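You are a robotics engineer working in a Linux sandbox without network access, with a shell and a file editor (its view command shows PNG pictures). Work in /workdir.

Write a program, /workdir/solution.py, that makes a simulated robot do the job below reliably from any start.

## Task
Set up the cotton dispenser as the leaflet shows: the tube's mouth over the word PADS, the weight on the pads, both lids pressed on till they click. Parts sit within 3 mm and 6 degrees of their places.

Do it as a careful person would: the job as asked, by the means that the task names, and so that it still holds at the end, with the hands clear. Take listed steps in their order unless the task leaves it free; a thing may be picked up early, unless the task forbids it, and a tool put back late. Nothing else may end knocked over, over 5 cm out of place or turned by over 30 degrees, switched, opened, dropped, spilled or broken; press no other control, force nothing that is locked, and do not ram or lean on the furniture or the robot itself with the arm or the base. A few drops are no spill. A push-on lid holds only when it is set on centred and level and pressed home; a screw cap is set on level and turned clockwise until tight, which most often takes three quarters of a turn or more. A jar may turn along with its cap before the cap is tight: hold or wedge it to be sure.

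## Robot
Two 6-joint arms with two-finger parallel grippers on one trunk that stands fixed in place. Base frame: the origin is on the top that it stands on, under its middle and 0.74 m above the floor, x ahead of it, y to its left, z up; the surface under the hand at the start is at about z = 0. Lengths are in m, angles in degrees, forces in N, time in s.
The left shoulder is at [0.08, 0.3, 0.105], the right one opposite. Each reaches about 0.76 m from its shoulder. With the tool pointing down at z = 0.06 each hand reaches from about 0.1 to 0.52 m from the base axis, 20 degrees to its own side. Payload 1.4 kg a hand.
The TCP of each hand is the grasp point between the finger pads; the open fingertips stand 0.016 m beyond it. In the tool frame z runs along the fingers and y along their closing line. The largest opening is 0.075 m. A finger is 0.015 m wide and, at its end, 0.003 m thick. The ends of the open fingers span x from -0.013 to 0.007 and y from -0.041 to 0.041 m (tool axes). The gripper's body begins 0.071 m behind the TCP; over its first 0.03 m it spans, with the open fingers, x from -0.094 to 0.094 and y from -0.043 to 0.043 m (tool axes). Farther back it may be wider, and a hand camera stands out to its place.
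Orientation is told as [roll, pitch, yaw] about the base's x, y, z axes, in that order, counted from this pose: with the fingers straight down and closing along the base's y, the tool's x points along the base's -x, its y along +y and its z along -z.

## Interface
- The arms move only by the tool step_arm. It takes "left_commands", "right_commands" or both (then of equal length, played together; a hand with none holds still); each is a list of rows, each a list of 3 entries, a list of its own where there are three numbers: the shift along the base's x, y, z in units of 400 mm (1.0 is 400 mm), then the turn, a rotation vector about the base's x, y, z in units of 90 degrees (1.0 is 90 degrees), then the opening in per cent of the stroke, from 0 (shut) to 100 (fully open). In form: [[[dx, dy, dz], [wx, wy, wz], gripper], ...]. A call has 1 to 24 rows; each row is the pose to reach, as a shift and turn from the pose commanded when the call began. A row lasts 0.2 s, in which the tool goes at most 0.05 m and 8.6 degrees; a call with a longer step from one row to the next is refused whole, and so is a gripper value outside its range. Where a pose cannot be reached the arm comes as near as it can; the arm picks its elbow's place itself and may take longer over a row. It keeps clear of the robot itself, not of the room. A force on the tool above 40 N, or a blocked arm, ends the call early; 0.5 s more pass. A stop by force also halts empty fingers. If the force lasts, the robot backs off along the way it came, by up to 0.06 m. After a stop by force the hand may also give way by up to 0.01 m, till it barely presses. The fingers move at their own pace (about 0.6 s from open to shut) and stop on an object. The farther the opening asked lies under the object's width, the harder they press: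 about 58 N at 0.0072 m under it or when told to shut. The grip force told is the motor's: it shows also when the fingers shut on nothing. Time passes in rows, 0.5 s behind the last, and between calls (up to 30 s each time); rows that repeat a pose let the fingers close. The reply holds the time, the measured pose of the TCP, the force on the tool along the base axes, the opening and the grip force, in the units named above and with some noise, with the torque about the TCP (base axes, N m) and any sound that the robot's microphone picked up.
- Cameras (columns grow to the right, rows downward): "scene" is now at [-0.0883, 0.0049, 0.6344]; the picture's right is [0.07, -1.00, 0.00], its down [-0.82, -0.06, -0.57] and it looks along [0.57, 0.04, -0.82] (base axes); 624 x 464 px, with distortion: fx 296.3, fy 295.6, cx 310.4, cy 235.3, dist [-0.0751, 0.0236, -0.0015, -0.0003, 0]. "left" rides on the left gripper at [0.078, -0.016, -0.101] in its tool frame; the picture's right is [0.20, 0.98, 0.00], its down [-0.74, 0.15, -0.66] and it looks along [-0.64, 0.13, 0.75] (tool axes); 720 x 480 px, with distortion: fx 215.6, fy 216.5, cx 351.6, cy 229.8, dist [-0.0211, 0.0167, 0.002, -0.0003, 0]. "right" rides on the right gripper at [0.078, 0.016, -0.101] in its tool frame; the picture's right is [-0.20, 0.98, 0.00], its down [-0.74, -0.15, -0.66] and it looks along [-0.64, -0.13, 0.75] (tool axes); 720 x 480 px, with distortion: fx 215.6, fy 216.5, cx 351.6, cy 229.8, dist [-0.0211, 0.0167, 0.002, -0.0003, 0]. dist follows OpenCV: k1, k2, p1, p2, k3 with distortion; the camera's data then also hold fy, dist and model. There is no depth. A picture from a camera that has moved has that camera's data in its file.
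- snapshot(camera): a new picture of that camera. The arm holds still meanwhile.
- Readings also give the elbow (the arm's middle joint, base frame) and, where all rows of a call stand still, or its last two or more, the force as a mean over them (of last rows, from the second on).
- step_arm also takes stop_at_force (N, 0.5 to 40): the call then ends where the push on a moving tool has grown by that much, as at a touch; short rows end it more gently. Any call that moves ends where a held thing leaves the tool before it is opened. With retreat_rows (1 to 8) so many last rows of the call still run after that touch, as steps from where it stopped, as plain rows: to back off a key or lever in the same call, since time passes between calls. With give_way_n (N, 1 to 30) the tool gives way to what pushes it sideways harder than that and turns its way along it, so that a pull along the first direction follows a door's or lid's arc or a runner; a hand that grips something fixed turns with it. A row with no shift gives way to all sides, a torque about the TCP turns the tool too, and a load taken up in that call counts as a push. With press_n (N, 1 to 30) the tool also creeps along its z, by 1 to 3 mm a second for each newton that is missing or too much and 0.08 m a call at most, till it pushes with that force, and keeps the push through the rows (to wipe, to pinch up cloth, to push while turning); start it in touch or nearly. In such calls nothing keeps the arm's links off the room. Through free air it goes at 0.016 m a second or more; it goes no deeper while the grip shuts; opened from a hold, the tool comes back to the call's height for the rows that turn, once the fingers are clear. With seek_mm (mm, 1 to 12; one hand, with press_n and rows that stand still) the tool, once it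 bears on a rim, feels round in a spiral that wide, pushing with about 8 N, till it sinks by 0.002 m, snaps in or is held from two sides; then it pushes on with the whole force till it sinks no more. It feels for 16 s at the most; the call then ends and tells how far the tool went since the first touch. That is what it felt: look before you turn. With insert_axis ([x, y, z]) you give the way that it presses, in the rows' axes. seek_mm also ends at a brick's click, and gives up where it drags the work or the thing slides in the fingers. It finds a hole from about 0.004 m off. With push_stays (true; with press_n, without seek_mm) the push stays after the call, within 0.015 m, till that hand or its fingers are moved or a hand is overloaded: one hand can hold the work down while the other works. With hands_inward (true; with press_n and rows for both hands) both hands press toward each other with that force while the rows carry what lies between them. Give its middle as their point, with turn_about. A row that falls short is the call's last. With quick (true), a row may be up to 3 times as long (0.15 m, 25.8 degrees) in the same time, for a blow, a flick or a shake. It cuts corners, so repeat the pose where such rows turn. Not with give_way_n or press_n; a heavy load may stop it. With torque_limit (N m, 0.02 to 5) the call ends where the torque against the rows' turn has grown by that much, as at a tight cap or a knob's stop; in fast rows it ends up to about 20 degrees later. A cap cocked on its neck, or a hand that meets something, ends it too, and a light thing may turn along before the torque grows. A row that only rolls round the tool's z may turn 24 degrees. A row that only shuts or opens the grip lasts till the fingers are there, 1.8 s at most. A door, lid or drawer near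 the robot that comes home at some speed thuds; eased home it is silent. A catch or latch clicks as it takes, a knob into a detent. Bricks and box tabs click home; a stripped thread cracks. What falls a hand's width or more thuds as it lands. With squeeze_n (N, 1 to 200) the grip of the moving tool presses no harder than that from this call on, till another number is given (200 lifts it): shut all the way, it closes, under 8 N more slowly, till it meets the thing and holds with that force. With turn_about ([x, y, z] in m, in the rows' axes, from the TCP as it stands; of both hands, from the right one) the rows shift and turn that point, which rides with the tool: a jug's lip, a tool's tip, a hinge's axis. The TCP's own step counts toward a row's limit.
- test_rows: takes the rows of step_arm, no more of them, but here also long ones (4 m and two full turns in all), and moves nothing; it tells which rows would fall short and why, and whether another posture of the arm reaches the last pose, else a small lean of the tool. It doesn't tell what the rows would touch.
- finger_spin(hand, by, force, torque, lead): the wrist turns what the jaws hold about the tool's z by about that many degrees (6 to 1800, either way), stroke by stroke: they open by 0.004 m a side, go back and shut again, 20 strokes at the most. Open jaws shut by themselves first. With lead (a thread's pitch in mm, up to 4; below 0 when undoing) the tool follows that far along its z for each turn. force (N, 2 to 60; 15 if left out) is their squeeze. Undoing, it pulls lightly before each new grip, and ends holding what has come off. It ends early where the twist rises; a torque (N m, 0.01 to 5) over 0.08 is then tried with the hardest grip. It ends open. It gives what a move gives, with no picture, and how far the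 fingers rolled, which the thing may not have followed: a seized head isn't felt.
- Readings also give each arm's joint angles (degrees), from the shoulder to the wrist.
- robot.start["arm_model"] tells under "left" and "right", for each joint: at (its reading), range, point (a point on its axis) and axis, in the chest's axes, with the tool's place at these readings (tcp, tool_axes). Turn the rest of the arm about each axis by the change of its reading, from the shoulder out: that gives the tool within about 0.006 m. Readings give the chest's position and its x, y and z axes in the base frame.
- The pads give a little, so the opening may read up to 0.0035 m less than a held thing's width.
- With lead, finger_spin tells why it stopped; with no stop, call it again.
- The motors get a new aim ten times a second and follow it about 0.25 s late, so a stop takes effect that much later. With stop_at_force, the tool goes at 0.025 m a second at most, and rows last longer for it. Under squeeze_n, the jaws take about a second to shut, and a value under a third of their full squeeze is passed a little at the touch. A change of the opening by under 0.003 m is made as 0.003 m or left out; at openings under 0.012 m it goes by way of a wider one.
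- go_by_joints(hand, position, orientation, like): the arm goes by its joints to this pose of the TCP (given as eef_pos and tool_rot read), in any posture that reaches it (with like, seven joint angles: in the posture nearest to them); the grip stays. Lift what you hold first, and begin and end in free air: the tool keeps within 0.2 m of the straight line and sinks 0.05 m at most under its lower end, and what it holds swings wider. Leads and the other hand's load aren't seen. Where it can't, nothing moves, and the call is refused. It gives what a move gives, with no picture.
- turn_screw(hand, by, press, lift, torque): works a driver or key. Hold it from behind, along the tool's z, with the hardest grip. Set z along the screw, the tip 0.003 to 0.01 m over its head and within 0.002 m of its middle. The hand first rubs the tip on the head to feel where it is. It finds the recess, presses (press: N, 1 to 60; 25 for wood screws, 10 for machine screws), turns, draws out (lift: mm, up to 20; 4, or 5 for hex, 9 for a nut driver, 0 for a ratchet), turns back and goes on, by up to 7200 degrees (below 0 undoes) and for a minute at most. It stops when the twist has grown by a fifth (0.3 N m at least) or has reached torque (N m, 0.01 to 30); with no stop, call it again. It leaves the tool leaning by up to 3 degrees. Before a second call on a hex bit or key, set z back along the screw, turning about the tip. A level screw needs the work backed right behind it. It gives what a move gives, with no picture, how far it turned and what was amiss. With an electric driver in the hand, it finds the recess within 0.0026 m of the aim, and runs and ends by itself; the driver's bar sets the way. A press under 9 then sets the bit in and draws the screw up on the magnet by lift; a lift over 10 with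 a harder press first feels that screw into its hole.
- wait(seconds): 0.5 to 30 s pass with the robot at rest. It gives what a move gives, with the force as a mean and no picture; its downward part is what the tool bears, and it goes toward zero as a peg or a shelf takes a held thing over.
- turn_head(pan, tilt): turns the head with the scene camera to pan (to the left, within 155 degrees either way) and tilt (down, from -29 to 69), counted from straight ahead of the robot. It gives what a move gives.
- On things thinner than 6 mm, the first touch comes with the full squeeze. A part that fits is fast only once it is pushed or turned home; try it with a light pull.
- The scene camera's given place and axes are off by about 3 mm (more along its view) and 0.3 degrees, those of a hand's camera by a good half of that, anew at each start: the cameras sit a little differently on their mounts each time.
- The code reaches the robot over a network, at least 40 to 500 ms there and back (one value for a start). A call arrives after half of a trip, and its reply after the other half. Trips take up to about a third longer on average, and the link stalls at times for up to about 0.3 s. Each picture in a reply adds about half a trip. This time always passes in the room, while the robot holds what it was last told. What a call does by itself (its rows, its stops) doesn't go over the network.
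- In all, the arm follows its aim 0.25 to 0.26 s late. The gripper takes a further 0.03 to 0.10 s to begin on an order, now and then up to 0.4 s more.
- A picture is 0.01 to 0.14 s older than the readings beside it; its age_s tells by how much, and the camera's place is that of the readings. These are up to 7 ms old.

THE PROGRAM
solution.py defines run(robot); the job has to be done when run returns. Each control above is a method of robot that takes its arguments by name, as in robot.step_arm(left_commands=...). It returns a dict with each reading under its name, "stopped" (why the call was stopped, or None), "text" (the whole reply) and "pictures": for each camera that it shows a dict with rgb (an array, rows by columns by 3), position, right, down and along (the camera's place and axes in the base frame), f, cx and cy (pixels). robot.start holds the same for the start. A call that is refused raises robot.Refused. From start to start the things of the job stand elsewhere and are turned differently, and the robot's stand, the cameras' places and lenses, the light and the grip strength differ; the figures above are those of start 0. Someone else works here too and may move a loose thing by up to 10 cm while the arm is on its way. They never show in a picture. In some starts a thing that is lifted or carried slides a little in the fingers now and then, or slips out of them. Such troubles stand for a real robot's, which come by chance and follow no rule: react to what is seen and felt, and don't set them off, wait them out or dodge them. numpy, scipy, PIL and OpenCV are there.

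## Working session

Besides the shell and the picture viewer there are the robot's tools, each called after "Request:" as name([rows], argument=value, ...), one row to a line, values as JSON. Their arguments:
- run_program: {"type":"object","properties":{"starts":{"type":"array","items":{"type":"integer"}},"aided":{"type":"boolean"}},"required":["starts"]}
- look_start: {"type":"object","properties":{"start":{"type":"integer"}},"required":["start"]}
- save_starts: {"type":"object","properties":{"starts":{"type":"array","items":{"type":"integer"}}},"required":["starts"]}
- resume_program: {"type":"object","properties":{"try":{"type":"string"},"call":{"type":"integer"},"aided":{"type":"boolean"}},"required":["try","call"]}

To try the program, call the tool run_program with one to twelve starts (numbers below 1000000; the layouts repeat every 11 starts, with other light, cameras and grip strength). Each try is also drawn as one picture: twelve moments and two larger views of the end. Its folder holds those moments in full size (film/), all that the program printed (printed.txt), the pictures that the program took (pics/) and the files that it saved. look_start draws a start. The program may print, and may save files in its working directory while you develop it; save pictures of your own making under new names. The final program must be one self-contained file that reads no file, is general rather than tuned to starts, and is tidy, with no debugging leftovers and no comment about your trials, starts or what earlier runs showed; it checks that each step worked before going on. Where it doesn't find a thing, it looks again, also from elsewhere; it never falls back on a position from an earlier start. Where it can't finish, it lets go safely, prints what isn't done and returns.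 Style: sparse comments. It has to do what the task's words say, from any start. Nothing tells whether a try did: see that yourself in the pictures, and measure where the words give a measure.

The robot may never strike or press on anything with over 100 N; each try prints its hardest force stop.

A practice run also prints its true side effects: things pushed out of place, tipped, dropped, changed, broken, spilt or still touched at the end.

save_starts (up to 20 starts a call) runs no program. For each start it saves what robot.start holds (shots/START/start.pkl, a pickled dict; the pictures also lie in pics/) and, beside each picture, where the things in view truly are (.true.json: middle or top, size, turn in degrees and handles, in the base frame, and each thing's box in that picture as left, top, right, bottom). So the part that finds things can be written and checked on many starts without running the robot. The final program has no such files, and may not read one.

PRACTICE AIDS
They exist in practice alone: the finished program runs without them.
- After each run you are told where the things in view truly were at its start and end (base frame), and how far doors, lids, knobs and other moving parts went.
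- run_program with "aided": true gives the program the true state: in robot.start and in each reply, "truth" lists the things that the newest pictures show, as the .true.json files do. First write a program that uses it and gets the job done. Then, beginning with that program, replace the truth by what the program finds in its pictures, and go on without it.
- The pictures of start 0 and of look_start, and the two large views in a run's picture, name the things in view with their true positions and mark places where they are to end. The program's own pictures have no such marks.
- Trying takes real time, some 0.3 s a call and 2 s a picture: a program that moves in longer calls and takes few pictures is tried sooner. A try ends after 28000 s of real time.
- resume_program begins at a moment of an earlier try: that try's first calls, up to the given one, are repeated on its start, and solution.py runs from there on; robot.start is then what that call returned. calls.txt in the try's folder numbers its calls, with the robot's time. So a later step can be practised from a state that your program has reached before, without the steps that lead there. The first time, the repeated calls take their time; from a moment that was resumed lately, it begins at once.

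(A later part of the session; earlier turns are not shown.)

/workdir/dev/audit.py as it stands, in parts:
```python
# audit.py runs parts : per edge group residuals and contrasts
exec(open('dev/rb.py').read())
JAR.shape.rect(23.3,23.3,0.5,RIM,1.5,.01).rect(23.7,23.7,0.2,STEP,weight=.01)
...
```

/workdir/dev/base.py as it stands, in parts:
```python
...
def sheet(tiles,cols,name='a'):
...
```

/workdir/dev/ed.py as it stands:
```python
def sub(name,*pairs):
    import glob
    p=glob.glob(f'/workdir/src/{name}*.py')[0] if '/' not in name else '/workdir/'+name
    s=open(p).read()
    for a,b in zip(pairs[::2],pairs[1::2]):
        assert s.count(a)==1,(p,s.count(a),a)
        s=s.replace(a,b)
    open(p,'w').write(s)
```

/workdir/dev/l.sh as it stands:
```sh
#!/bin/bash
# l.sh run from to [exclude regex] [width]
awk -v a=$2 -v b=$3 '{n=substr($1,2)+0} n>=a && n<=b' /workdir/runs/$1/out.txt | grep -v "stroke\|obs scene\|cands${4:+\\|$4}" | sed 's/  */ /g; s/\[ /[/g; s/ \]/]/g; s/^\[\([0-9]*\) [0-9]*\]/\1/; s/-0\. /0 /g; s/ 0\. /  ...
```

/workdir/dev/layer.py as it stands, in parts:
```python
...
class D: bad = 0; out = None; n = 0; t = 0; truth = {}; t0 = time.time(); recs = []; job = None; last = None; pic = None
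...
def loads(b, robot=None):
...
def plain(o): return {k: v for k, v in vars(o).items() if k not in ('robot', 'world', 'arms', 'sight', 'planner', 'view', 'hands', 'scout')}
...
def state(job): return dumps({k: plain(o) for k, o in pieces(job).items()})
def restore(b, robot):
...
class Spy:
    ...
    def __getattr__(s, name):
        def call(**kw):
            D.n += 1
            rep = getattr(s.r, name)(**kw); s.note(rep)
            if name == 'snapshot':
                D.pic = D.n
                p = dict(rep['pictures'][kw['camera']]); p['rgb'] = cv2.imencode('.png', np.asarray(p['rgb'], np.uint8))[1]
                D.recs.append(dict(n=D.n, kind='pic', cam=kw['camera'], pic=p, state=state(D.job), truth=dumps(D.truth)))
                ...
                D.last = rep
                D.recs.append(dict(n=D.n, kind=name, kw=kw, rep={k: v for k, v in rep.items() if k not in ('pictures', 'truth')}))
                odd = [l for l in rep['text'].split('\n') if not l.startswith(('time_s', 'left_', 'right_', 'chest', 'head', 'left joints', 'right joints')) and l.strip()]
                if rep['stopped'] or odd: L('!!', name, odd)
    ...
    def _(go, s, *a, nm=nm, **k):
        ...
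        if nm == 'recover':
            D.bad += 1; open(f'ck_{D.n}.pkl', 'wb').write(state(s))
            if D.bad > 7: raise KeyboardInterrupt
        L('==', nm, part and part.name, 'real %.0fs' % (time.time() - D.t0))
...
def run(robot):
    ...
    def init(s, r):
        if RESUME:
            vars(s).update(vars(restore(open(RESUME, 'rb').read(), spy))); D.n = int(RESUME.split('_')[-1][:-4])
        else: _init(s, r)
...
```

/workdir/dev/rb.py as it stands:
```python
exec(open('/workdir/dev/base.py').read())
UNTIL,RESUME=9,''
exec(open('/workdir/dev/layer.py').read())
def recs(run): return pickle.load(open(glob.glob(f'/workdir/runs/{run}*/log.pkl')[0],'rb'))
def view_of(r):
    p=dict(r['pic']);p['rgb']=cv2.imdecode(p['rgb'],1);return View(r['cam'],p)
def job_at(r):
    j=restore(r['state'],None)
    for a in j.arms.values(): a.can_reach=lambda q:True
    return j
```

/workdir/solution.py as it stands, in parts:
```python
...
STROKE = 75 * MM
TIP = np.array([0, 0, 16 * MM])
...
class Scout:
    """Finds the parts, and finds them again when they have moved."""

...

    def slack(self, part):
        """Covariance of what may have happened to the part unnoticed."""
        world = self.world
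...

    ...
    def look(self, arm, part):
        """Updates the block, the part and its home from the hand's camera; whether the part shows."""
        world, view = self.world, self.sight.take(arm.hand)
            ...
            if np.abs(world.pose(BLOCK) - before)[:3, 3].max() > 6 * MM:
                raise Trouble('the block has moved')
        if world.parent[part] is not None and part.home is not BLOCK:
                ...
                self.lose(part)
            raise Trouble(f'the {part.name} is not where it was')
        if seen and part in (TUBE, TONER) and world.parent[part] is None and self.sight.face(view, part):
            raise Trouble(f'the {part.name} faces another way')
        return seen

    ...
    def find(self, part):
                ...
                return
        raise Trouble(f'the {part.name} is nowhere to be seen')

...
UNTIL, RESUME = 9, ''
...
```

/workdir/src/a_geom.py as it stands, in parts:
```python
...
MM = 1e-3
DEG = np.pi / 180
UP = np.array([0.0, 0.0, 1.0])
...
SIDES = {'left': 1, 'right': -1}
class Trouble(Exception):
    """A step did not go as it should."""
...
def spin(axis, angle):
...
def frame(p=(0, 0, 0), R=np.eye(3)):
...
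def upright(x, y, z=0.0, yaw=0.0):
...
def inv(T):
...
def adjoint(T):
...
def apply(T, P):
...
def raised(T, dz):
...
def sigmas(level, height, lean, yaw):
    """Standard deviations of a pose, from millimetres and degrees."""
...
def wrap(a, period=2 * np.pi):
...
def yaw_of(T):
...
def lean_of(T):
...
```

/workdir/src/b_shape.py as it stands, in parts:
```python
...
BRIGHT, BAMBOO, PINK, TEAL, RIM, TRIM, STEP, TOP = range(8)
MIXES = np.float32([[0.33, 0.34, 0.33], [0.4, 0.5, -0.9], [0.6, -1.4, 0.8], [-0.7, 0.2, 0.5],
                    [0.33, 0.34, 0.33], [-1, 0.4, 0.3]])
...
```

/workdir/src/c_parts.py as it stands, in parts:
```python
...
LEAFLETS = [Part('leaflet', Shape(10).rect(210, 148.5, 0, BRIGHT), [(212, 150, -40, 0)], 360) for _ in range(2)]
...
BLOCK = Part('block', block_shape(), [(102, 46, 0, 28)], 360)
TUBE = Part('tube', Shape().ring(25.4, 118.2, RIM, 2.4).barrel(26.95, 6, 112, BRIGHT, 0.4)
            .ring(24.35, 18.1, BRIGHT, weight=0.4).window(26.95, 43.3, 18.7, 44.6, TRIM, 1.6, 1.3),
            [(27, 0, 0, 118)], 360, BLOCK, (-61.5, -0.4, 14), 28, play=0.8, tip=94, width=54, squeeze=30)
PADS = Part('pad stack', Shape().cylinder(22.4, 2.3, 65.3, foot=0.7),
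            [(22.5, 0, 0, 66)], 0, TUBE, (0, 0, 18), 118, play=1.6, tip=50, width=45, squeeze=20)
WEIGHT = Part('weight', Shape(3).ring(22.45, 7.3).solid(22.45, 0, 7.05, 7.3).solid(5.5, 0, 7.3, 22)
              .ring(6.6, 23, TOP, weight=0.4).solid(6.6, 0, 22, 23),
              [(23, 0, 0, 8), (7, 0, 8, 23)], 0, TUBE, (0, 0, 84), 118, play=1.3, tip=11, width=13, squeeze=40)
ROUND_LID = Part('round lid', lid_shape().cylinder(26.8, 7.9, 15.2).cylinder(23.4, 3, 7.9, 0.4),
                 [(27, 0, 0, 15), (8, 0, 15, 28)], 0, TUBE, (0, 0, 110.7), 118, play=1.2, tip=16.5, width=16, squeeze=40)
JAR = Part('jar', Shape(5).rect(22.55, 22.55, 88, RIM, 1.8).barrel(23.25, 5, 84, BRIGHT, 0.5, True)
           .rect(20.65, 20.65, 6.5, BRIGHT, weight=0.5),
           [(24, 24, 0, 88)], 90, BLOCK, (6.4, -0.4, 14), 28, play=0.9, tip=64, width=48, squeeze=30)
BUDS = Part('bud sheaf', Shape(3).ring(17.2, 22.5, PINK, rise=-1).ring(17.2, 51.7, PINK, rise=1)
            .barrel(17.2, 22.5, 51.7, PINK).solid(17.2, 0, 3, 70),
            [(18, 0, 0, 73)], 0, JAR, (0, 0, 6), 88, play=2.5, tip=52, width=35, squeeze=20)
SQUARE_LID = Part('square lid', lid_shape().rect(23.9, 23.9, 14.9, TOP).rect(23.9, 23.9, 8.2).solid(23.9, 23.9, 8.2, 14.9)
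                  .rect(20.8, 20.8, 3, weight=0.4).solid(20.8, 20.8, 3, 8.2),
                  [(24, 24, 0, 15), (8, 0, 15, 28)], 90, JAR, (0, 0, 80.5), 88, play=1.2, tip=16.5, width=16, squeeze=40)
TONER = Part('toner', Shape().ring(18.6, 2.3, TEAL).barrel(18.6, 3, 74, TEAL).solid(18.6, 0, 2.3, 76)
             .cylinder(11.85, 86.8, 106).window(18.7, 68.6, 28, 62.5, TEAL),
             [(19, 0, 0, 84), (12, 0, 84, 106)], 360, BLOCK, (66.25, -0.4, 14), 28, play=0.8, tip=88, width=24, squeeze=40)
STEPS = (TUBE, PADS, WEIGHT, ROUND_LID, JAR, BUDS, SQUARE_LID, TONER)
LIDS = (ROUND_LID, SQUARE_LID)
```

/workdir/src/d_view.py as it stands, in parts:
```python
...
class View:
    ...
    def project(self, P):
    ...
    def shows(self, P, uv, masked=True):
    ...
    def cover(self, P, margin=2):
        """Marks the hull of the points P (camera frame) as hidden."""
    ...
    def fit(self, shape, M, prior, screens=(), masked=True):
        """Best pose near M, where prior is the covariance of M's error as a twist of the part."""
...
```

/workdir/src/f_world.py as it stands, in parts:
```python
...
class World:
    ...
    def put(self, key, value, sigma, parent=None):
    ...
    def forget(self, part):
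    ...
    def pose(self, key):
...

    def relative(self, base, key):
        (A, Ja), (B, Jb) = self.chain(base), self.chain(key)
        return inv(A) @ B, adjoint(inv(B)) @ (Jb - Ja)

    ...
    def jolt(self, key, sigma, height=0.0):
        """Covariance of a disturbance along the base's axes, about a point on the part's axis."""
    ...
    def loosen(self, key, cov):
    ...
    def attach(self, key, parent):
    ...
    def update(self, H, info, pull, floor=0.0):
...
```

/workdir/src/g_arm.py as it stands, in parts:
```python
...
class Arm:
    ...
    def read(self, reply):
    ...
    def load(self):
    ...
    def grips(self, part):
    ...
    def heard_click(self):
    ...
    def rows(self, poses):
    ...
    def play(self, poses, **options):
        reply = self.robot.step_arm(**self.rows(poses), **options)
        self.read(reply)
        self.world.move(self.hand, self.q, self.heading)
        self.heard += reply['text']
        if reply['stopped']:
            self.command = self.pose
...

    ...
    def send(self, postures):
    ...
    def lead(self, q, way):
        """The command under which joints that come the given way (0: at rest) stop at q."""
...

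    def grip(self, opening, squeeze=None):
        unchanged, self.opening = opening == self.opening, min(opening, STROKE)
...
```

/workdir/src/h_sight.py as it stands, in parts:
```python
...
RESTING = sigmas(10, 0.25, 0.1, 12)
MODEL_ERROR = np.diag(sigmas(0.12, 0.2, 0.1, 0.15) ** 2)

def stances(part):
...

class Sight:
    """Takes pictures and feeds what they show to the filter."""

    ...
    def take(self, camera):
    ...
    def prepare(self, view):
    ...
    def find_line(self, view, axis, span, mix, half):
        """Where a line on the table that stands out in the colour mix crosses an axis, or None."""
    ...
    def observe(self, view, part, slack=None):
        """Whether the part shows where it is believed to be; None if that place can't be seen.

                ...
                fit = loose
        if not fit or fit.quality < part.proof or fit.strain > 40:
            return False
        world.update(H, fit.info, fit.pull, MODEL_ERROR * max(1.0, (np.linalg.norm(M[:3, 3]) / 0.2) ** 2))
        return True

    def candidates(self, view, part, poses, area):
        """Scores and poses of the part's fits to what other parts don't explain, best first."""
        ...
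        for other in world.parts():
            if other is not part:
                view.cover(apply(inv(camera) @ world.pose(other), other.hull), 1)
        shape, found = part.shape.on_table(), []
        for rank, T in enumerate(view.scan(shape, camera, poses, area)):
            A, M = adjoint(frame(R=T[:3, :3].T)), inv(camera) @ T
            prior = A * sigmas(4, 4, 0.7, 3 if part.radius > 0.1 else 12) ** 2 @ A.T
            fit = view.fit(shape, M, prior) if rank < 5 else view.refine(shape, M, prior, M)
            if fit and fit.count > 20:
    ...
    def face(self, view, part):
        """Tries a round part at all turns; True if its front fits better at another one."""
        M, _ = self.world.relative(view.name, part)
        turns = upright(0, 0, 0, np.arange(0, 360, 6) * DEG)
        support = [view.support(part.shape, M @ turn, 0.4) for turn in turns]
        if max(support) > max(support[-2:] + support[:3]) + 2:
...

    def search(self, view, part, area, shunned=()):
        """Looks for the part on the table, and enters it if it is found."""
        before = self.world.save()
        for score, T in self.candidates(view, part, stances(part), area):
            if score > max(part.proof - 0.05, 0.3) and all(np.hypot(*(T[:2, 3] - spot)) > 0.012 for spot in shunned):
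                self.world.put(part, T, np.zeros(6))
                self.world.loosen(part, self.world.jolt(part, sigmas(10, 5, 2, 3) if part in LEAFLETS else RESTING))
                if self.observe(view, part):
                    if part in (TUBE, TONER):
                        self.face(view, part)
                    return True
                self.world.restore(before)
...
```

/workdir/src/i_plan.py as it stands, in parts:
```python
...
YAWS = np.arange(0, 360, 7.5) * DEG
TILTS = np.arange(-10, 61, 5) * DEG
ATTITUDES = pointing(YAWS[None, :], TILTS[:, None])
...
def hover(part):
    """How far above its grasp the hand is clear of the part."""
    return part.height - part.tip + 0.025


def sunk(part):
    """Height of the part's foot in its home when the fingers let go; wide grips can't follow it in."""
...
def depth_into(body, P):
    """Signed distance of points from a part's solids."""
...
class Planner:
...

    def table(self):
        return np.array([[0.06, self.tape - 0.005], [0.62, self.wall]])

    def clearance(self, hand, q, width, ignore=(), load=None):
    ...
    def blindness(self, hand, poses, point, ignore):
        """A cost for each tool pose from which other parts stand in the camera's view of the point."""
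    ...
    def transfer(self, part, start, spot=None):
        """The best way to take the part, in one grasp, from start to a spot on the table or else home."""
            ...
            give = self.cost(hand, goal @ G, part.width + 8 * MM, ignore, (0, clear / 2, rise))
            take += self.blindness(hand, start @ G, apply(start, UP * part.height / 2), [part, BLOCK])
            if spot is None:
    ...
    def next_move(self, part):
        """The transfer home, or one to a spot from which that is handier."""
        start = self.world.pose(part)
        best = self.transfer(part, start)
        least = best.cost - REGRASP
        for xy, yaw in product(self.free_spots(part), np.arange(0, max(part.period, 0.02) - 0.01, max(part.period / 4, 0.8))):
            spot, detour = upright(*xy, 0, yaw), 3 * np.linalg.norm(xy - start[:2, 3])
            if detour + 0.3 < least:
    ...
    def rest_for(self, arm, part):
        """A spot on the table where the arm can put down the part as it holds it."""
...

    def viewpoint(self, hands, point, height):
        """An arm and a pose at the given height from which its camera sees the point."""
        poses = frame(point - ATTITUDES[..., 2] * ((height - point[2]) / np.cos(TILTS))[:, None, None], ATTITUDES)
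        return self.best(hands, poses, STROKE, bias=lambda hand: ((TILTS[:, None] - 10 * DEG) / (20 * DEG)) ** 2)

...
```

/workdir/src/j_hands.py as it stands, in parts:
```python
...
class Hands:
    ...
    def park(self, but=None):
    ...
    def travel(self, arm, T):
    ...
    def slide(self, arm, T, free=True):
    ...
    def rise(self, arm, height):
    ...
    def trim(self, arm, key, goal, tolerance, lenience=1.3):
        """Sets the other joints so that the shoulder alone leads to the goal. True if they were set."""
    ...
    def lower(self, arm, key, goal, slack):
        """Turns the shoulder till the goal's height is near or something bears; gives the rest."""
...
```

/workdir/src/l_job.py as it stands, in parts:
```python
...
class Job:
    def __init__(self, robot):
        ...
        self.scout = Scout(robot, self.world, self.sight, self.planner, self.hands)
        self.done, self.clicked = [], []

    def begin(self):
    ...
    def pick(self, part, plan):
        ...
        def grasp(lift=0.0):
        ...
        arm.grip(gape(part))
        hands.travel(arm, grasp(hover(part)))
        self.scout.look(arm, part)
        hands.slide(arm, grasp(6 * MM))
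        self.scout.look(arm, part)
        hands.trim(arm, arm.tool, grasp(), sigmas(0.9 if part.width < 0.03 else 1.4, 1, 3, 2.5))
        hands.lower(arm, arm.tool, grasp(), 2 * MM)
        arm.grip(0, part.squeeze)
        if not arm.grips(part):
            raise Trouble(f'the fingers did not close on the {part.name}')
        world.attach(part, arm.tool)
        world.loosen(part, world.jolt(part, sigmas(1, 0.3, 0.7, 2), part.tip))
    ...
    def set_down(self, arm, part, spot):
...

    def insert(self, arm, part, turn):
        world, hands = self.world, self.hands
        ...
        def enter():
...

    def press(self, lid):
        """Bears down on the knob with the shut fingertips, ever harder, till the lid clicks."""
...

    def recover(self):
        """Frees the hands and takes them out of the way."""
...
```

View /workdir/v/a.png

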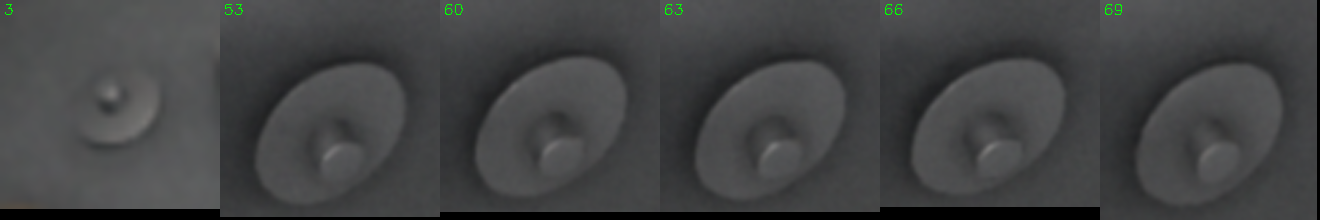

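```bash
cd /workdir && dev/l.sh 018_start4 176 181 "obs" 150; python - <<'E'
exec(open('dev/rb.py').read())
T=[]
for run,p,n0 in (('018_start4',JAR,181),('018_start9',BUDS,560)):
  R=recs(run);k=0
  for r in R:
    if r['kind']=='pic' and r['n']>n0 and k<4:
        t=loads(r['truth'])[p];j=job_at(r);v=j.sight.prepare(view_of(r));P=apply(inv(j.world.pose(r['cam'])),np.array(t['centre']));u=v.project(P)
        if v.shows(P[None],u[None])[0] and (P[2]<.33 or (r['cam']=='scene' and k==0)):
            if not k: print(t)
            k+=1;s=int(.09/P[2]*v.focal[0]);im=cv2.getRectSubPix(np.clip(v.rgb[...,::-1]*120/v.level,0,255).astype(np.uint8),(2*s,2*s),tuple(u));T.append(cv2.resize(im,(300,300),interpolation=cv2.INTER_CUBIC));cv2.putText(T[-1],str(r['n']),(3,14),0,.5,(0,255,0))
sheet(T,4)
E
```

```text
177 grip (0, 30) width 47.6 28.9
178 follow left to [-47. 3. 10. -19. -3. 4.] miss [-0.02 0.18 -0.01 -0.26 -0.01 -0.18] mm [0.8 -0.9 -0.8] F [0.8 -1.4 -0.9]
178 == insert jar real 547s
180 !! step_arm ['heard: thud', 'stopped in row 7 (left hand): the held thing left the tool; the commanded pose is now the measured one']
180 !! width 0.0476 0.0133 0.1
180 TROUBLE insert the left arm was stopped (stopped in row 7 (left hand): the held thing left the tool; the commanded pose is now the measured one)
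180 TROUBLE step the left arm was stopped (stopped in row 7 (left hand): the held thing left the tool; the commanded pose is now the measured one)
180 == recover None real 550s
{'name': 'square bud jar', 'centre': [0.281, 0.117, 0.038], 'size': [0.048, 0.048, 0.088], 'yaw': -166.0, 'tilt': 69, 'foot_top_z': [0.0, 0.076], 'n': 183}
{'name': 'cotton bud sheaf', 'centre': [0.39, 0.1, 0.14], 'size': [0.036, 0.036, 0.073], 'yaw': 132.0, 'tilt': 180, 'foot_top_z': [0.103, 0.176], 'n': 564}
```

View /workdir/v/a.png

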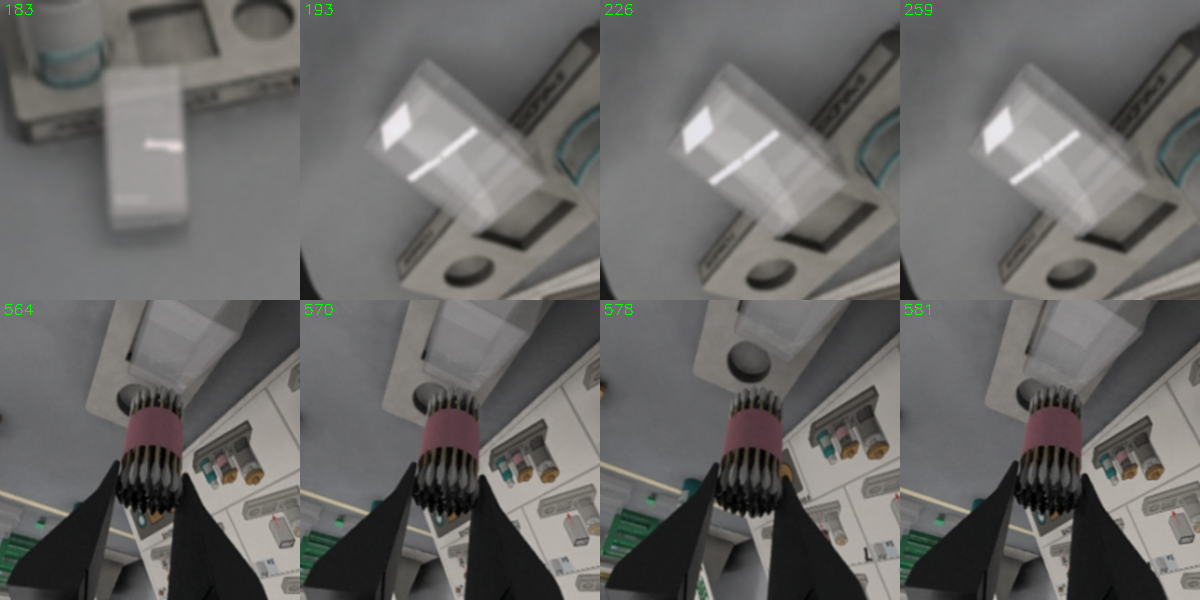

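```bash
cd /workdir && cat > src/k_scout.py <<'E'
# ---------------------------------------------------------------- keeping track of the parts

NUDGED = sigmas(4, 0.1, 0.05, 4)
SLIPPED = np.array([1.2 * MM, 0.2 * MM, 1.2 * MM, 0.4 * DEG, 3 * DEG, 0.4 * DEG])
SEARCH_ORDER = (BLOCK, TONER, BUDS, ROUND_LID, SQUARE_LID, PADS, TUBE, JAR, WEIGHT)


class Scout:
    """Finds the parts, and finds them again when they have moved."""

    def __init__(self, robot, world, sight, planner, hands):
        self.robot, self.world, self.sight, self.planner, self.hands = robot, world, sight, planner, hands
        self.shunned = {part: [] for part in SEARCH_ORDER}  # places where a find did not bear a closer look
        self.dropped = {}
        self.sure = set()  # seen again from close by
        self.plain = set()  # not too faint for the scene camera

    def slack(self, part):
        """Covariance of what may have happened to the part unnoticed."""
        world = self.world
        if world.parent[part] is None:
            return world.jolt(part, NUDGED)
        if world.parent[part] is part.home:
            return world.jolt(part, sigmas(1.5, min(12, (part.entry - part.seat[2, 3]) / MM / 2), 3, 3))
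        A = adjoint(inv(world.value[part]) @ frame(TIP / 2))
        return A * SLIPPED ** 2 @ A.T + world.jolt(part, sigmas(0, 0.3 * (part.height - part.tip) / MM, 0, 2))

    def sees(self, view, part):
        seen = self.sight.observe(view, part, self.slack(part))
        close = np.linalg.norm(self.world.middle(part) - self.world.pose(view.name)[:3, 3]) < 0.34
        telling = close or (view.name == 'scene' and part in self.plain)
        if seen and view.name == 'scene':
            self.plain.add(part)
        elif seen and close:
            self.sure.add(part)
        return seen if seen or telling else None

    def doubt(self, part):
        self.sure.discard(part)
        self.plain.discard(part)

    def search(self, view, part, area):
        self.doubt(part)
        poses = stances(part) + (fallen_stances(part) if part in self.dropped else [])
        return self.sight.search(view, part, poses, area, self.shunned[part] * (view.name == 'scene'))

    def track(self, view, part):
        """Like sees, for a loose part; if it is gone, it is looked for round about."""
        seen = self.sees(view, part)
        if seen is False:
            self.search(view, part, np.clip(self.world.middle(part)[:2] + [[-0.12], [0.12]], *self.planner.table(0.05)))
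        return seen

    def loose_parts(self):
        return [part for part in SEARCH_ORDER if part in self.world.value and self.world.parent[part] is None]

    def review(self, camera):
        view = self.sight.take(camera)
        for part in self.loose_parts():
            self.track(view, part)
        return view

    def view_of(self, point, hands=SIDES):
        arm, T = self.planner.viewpoint(hands, np.r_[point[:2], 0])
        arm.grip(STROKE)
        self.hands.travel(arm, T)
        return self.review(arm.hand)

    def look(self, arm, part):
        """Updates the block, the part and its home from the hand's camera; whether the part shows."""
        world, view = self.world, self.sight.take(arm.hand)
        if self.sees(view, BLOCK) is False and self.track(self.sight.take('scene'), BLOCK) is False:
            raise Trouble('the block has moved')
        if world.parent[part] is not None:
            if part.home is not BLOCK:
                self.sight.observe(view, part.home)
            return self.sees(view, part)
        seen = self.track(view, part)
        if seen is False:
            raise Trouble(f'the {part.name} is not where it was')
        if seen and self.sight.face(view, part):
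            raise Trouble(f'the {part.name} faces another way')
        return seen

    def confirm(self, part):
        """Takes a close look at a part in doubt, and forgets it unless it is there."""
        for _ in range(2):
            if part in self.loose_parts() and part not in self.sure:
                with suppress(Trouble):
                    view = self.view_of(self.world.middle(part))
                    if part in self.sure:
                        self.sight.face(view, part)
        if part in self.loose_parts() and part not in self.sure:
            self.shunned[part] = self.shunned[part][-3:] + [self.world.pose(part)[:2, 3]]
            self.world.forget(part)
        return part in self.world.value

    def views(self, part):
        """Pictures of the table from ever more places, beginning where the part is likeliest."""
        group = STEPS[:4] if part in STEPS[:4] else STEPS[4:]
        hints = [self.world.middle(other) for other in group if other in self.world.value] or [(0.3, 0, 0)]
        near = self.dropped.get(part, np.mean(hints, 0))[:2]
        self.hands.park()
        yield self.review('scene')
        points = product((0.2, 0.42), np.linspace(self.planner.tape + 0.1, self.planner.wall - 0.15, 3))
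        for point in [near] + sorted(points, key=lambda point: np.linalg.norm(point - near)):
            with suppress(Trouble):
                yield self.view_of(point)
        self.hands.park()
        for pan in (30, -30, 0):
            self.robot.turn_head(pan=pan, tilt=58)
            yield self.sight.take('scene')

    def find(self, part):
        area = self.planner.table(0.1 if part in self.dropped or self.planner.whim else 0.005)
        if not self.confirm(part) and not any(self.search(view, part, area) and self.confirm(part)
                                              for view in self.views(part)):
            raise Trouble(f'the {part.name} is nowhere to be seen')

    def survey(self):
        """Maps the table, calibrates each arm on the block, and makes sure of every part."""
        sight, planner, view = self.sight, self.planner, self.sight.take('scene')
        planner.wall = sight.find_line(view, 1, (0.39, 0.9), -MIXES[BRIGHT], 10) or planner.wall
        planner.tape = sight.find_line(view, 1, (-0.6, 0), MIXES[BAMBOO], 6) or planner.tape
        for part in (*LEAFLETS, *SEARCH_ORDER):
            if part not in self.world.value:
                sight.search(view, part, stances(part), BACK_OF_TABLE if part in LEAFLETS else planner.table())
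        self.find(BLOCK)
        for hand in SIDES:
            self.view_of(self.world.middle(BLOCK), [hand])
        for part in STEPS[::-1]:
            self.find(part)


E
python - <<'E'
import sys; sys.path.insert(0,'dev')
from ed import sub
sub('f_',"""    def relative(self, base, key):
""","""    def middle(self, part):
        return apply(self.pose(part), UP * part.height / 2)

    def relative(self, base, key):
""")
sub('h_',"""MODEL_ERROR = np""","""FALLEN = sigmas(10, 4, 7, 10)
BACK_OF_TABLE = np.array([[0.42, -0.75], [0.7, 0.45]])
MODEL_ERROR = np""",'''class Sight:
''','''def fallen_stances(part):
    """How a dropped part may come to rest: on top of the block, on its side, or propped up."""
    leans = (20,) if part.height < 0.04 else (70, 90, 110) if part.period else (70, 90)
    turns = spin(2, np.arange(0, 360, 45 if part.height < 0.04 else 12) * DEG)
    poses = [frame(R=turn @ spin(0, lean * DEG)) @ frame(-UP * part.height / 2) for turn in turns for lean in leans]
    return ([raised(T, -apply(T, part.hull)[:, 2].min()) for T in poses]
            + [raised(T, BLOCK.height) for T in stances(part)])


class Sight:
''','''None if that place can't be seen.''','''None if the picture can't tell.''',
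"""        if not fit or fit.quality < part.proof or fit.strain > 40:
            return False
""","""        if not fit or fit.quality < 0.7 * part.proof or fit.strain > 40:
            return False
        if fit.quality < part.proof:
            return None
""",'''        """Tries a round part at all turns; True if its front fits better at another one."""
''','''        """Tries a round part at all turns; True if its front fits better at another one."""
        if part not in (TUBE, TONER) or lean_of(self.world.pose(part)) > 10 * DEG:
            return False
''',"def search(self, view, part, area, shunned=()):","def search(self, view, part, poses, area, shunned=()):",
"self.candidates(view, part, stances(part), area)","self.candidates(view, part, poses, area)",
"""                self.world.loosen(part, self.world.jolt(part, sigmas(10, 5, 2, 3) if part in LEAFLETS else RESTING))
                if self.observe(view, part):
                    if part in (TUBE, TONER):
                        self.face(view, part)
""","""                sigma = sigmas(10, 5, 2, 3) if part in LEAFLETS else FALLEN if T[2, 3] > MM else RESTING
                self.world.loosen(part, self.world.jolt(part, sigma, part.height / 2))
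                if self.observe(view, part):
                    self.face(view, part)
""","""            if other is not part:
                view.cover(""","""            if other is not part and (other is not BLOCK or not any(T[2, 3] for T in poses)):
                view.cover(""",
"""            A, M = adjoint(frame(R=T[:3, :3].T)), inv(camera) @ T
            prior = A * sigmas(4, 4, 0.7, 3 if part.radius > 0.1 else 12) ** 2 @ A.T
""","""            fallen = part in STEPS and T[2, 3] > MM
            if fallen and not self.borne(part, T):
                continue
            A, M = adjoint(frame(UP * part.height / 2, T[:3, :3].T)), inv(camera) @ T
            prior = A * sigmas(4, 4, 6 if fallen else 0.7, 12 if part in STEPS else 3) ** 2 @ A.T
""",'''    def candidates(self''','''    def borne(self, part, T):
        """Whether the part can rest like this: flat on its side, or else touching the block."""
        P = apply(inv(self.world.pose(BLOCK)) @ T, part.hull)
        return abs(T[2, 2]) < 0.1 or depth_into(BLOCK.body, P).min() < 0.015

    def candidates(self''')
sub('i_',"TILTS = np.arange(-10, 61, 5) * DEG","TILTS = np.r_[-60:-10:10, -10:66:5] * DEG",
"""    def table(self):
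        return np.array([[0.06, self.tape - 0.005], [0.62, self.wall]])
""","""    def table(self, past_tape=0.005):
        return np.array([[0.06, self.tape - past_tape], [0.62, self.wall]])
""","""    return part.height - part.tip + 0.025
""","""    return part.height - part.tip + 0.025
""","""            take += self.blindness(hand, start @ G""","""            take[np.abs((start @ G)[..., 2, 1]) > 0.5 - 0.4 * np.sin(lean_of(start))] = np.inf
            take += self.blindness(hand, start @ G""",
"""        best = self.transfer(part, start)
""","""        best = self.transfer(part, start)
        if lean_of(start) > 45 * DEG:
            best = best._replace(cost=np.inf)
""",'''    def viewpoint(self, hands, point, height):
        """An arm and a pose at the given height from which its camera sees the point."""
        poses = frame(point - ATTITUDES[..., 2] * ((height - point[2]) / np.cos(TILTS))[:, None, None], ATTITUDES)
''','''    def viewpoint(self, hands, point, height=0.175):
        """An arm and a pose at the given height from which its camera sees a point on the table."""
        poses = frame(point - ATTITUDES[..., 2] * (height / np.cos(TILTS))[:, None, None], ATTITUDES)
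''')
sub('g_',"""        reply = self.robot.step_arm(**self.rows(poses), **options)
""","""        try:
            reply = self.robot.step_arm(**self.rows(poses), **options)
        except self.robot.Refused as refusal:
            raise Trouble(f'the {self.hand} arm refused a move ({refusal})') from None
""")
s=open('src/l_job.py').read()
a=s.index("    def insert(");b=s.index("    def press(");c=s.index("    def recover(")
s=s[:a]+'''    def enter(self, arm, part, turn):
        """Aims the held part at its home's opening and lowers it in; False if it catches on the rim."""
        world, hands = self.world, self.hands

        def goal(height):
            return world.pose(part.home) @ upright(*part.seat[:2, 3], height, turn)

        def tool(height):
            return goal(height) @ inv(world.value[part])

        tolerance = sigmas(0.5 * part.play / MM, 1, 1.6, 0.9 if part.period == 90 * DEG else 1.8 if part.period else 8)
        hands.travel(arm, tool(part.entry + 0.015))
        for k in range(5):
            if self.scout.look(arm, part) is False:
                raise Trouble(f'the {part.name} does not show in the fingers')
            if not 2 * MM < self.level(part) - part.entry < 8 * MM:
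                hands.slide(arm, tool(part.entry + 5.5 * MM))
                hands.trim(arm, part, goal(part.entry), tolerance)
            elif hands.trim(arm, part, goal(part.entry), tolerance, 1.1 + 0.2 * k):
                break
        if hands.lower(arm, part, goal(part.entry - 4.5 * MM), 2 * MM) > 2.5 * MM:
            return False
        for height in sorted({max(sunk(part), part.entry - 0.015), sunk(part)}, reverse=True):
            if self.level(part) > height + 6 * MM:
                hands.slide(arm, tool(height), free=False)
            if hands.lower(arm, part, goal(height), 1.8 * MM) > 5 * MM:
                return False
        self.scout.look(arm, part)
        if self.level(part) > sunk(part) + 3.5 * MM:
            return False
        for k in range(4 if part is BUDS else 0):  # no wall guides the sheaf: it lands where it is let go
            if hands.trim(arm, part, goal(self.level(part)), sigmas(0.6, 1, 1.2, 30), 1 + 0.2 * k):
                break
            self.scout.look(arm, part)
        return True

    def insert(self, arm, part, turn):
        arm.heard = ''
        for _ in range(3):
            if self.enter(arm, part, turn):
                break
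            self.hands.rise(arm, 0.012 + max(part.entry - self.level(part), 0))
        else:
            raise Trouble(f'the {part.name} does not go into the {part.home.name}')
        arm.grip(part.width + 8 * MM)
        self.settle(part)
        self.hands.rise(arm, max(part.height, part.entry - sunk(part)) - part.tip + 0.02)
        self.scout.look(arm, part)
        if arm.heard_click():
            self.clicked.append(part)

    def settle(self, part):
        """Takes it that a part let go in its home has dropped onto its seat."""
        self.world.attach(part, part.home)
        seat = part.seat @ upright(0, 0, 0, yaw_of(self.world.value[part]))
        self.world.put(part, seat, sigmas(0.6 * part.play / MM, 1.5, 0.5, 2), part.home)

    def level(self, part):
        """Height of the part's foot in its home; infinite unless it is over the opening."""
        place = self.world.relative(part.home, part)[0][:3, 3]
        return place[2] if np.hypot(*(place - part.seat[:3, 3])[:2]) < 0.025 else np.inf

    def seated(self, part):
        if part not in self.world.value or self.world.parent[part] is not part.home:
            return False
        T = inv(part.seat) @ self.world.value[part]
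        return T[2, 3] < 4 * MM and lean_of(T) < 5 * DEG and abs(wrap(yaw_of(T), part.period or DEG)) < 4.5 * DEG

    def install(self, part):
        scout = self.scout
        for _ in range(4):
            if self.seated(part):
                return
            scout.review('scene')
            for other in scout.loose_parts():
                scout.confirm(other)
            scout.find(BLOCK)
            scout.find(part)
            plan = self.planner.next_move(part)
            self.pick(part, plan)
            if plan.spot is None:
                self.insert(plan.arm, part, plan.turn)
            else:
                self.set_down(plan.arm, part, plan.spot @ upright(0, 0, 0, plan.turn))
        raise Trouble(f'the {part.name} does not sit right')

'''+s[b:c]+'''    def follow_drop(self, arm, part):
        """Looks whether a part that slipped out has landed in its home; if not, it must be searched for."""
        above = self.level(part) - part.entry
        self.scout.dropped[part] = self.world.middle(part)
        self.settle(part)
        landed = above < -2 * MM
        try:
            self.hands.rise(arm, 0.04)
            arm.grip(STROKE)
            landed = (above < 0.04 and self.scout.look(arm, part)) or landed
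        finally:
            if not landed:
                self.world.forget(part)

    def recover(self):
        """Frees the hands and takes them out of the way."""
        for arm in self.arms.values():
            arm.rest()
            part = arm.load()
            if part and arm.grips(part):
                self.hands.rise(arm, 0.02 + max(part.entry - self.level(part), 0))
                self.set_down(arm, part, self.planner.rest_for(arm, part))
            elif part:
                self.follow_drop(arm, part)
            elif arm.pose[2, 3] < 0.22:
                if arm.opening == 0 and arm.width > 3 * MM:
                    arm.grip(arm.width + 0.012)
                self.hands.rise(arm, 0.05)
        self.hands.park()

    def persist(self, action, *args, tries=12):
        for attempt in range(tries):
            try:
                self.planner.whim = 1.5 * max(attempt - 1, 0)
                if attempt:
                    self.recover()
                return action(*args)
            except Trouble as trouble:
                print(f'Setback: {trouble}.')
                reason = trouble
        raise reason

    def work(self):
        self.begin()
        for part in STEPS:
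            self.persist(self.step, part)

    def undone(self):
        return [part.name for part in STEPS if not self.seated(part) or (part in LIDS and part not in self.clicked)]


def run(robot):
    job = Job(robot)
    with suppress(Trouble):
        job.work()
    with suppress(Trouble):
        job.persist(job.recover, tries=3)
    if job.undone():
        print('Not done:', ', '.join(job.undone()) + '.')


'''
open('src/l_job.py','w').write(s)
sub('l_',"self.done, self.clicked = [], []","self.clicked = []",
"""        self.scout.look(arm, part)
        hands.slide(arm, grasp(6 * MM))
        self.scout.look(arm, part)
""","""        seen = self.scout.look(arm, part)
        hands.slide(arm, grasp(6 * MM))
        if not self.scout.look(arm, part) and not seen:
            self.scout.doubt(part)
            raise Trouble(f'the {part.name} does not show between the fingers')
""","""        if not arm.grips(part):
            raise""","""        if not arm.grips(part):
            self.scout.doubt(part)
            raise""","hands.travel(arm, grasp(hover(part)))","hands.travel(arm, grasp(hover(part)))")
sub('g_',"""    def grip(self""","""    def rest(self):
        self.send([self.lead(self.q, 0)] * 3)

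    def grip(self""")
sub('dev/layer.py',"""            vars(s).update(vars(restore(open(RESUME, 'rb').read(), spy)));""","""            vars(s).update(vars(restore(open(RESUME, 'rb').read(), spy))); Job.begin = lambda s: s.recover() if any(a.load() for a in s.arms.values()) else None;""",
"""            if D.bad > 5 + 2""" if 0 else """            open(f'ck_{D.n}.pkl', 'wb').write(state(s))
            if STEPS""","""            open(f'ck_{D.n}.pkl', 'wb').write(state(s))
            if STEPS""","'left joints', 'right joints'","'left joints', 'right joints', 'stops so far'")
E
cat dev/p1.py
```

```text
exec(open('dev/base.py').read())
class R: pass
def layout(s):
    r=R();r.start=S=pickle.load(open(f'shots/{s}/start.pkl','rb'));T=shot_truth(s)
    if s+11<20:T={**shot_truth(s+11),**T}
    w=World();arms={h:Arm(r,h,w) for h in SIDES};sg=Sight(r,w,arms);pl=Planner(w,arms)
    v=sg.prepare(View('scene',S['pictures']['scene']))
    pl.wall=sg.find_line(v,1,(.39,.9),-MIXES[BRIGHT],10);tape=sg.find_line(v,1,(-.6,0),MIXES[BAMBOO],6)
    for p in T: w.put(p,T[p] if p not in LEAFLETS else T[p]@frame((0,-.024,0))@LEAFLET_STANCE,sigmas(1,1,1,1))
    for a in arms.values(): a.q=np.array([0,-40,15,-60,0,0])*DEG;a.can_reach=lambda q:True
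    return w,arms,pl,T,tape
if __name__=='__main__':
  for s in range(11):
    w,arms,pl,T,tape=layout(s);out=[];t0=time.time()
    for p in STEPS:
        goal=w.pose(p.home)@p.seat
        if p in T:
            o=pl.next_move(p);h=o.arm.hand
            q=w.aim(h,np.array([T[p]@o.grasp,goal@upright(0,0,0,o.turn)@o.grasp]))
            out.append('%s %s%4.1f t%2d %3d r%3d'%(p.name[:3] if o.spot is None else p.name[:3].upper(),h[0],o.cost,round(np.arcsin(-o.grasp[2,0])/DEG),np.nan_to_num(q[0,5]/DEG),np.nan_to_num(elbow_room(h,q,gape(p))[0]/MM)))
        w.put(p,p.seat,sigmas(1,1,1,1),p.home)
    print(s,'%.2f %.2f'%(pl.wall,tape),'|'.join(out))
print(time.time()-t0)
```

```bash
cd /workdir && ls && wc -l src/* && cat dev/build.sh && ls dev runs
```

```text
dev
pics
runs
shots
solution.py
src
start0
tab.py
v
  103 src/a_geom.py
  112 src/b_shape.py
   64 src/c_parts.py
  224 src/d_view.py
  117 src/e_kin.py
  121 src/f_world.py
  133 src/g_arm.py
  161 src/h_sight.py
  215 src/i_plan.py
   60 src/j_hands.py
  134 src/k_scout.py
  236 src/l_job.py
 1680 total
#!/bin/bash
# usage: build.sh [until] [resume checkpoint] [extra file]
cd /workdir
{ cat src/*.py; echo; echo "UNTIL, RESUME = ${1:-9}, '${2:+/workdir/$2}'"; cat dev/layer.py; [ -n "$3" ] && cat $3; } > solution.py
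python -c "import solution"
dev:
a1.py
a2.py
a3.py
a4.py
a5.py
a6.py
a7.py
audit.py
b1.py
b2.py
b3.py
b4.py
b5.py
ba.pkl
base.py
build.sh
cal.py
crops.py
e1.py
e2.py
e3.py
e4.py
e5.py
e6.py
e7.py
ed.py
g1.py
g2.py
g3.py
g4.py
geo.py
l.sh
layer.py
lib0.py
lib1.py
mont.py
o.py
o2.py
p1.py
p2.py
par.py
q1.py
q2.py
q3.py
q4.py
rb.py
s1.py
s2.py
s3.py
s4.py
x1.py

runs:
002_start1
003_start0
004_start0
005_start0
005_start2
006_start0
007_start0
008_start0
009_start0
010_start0
011_start0
012_start0
013_start0
014_start0
015_start0
016_start1
016_start2
016_start3
017_start3
018_start10
018_start11
018_start12
018_start13
018_start14
018_start15
018_start4
018_start5
018_start6
018_start7
018_start8
018_start9
019_start9
```

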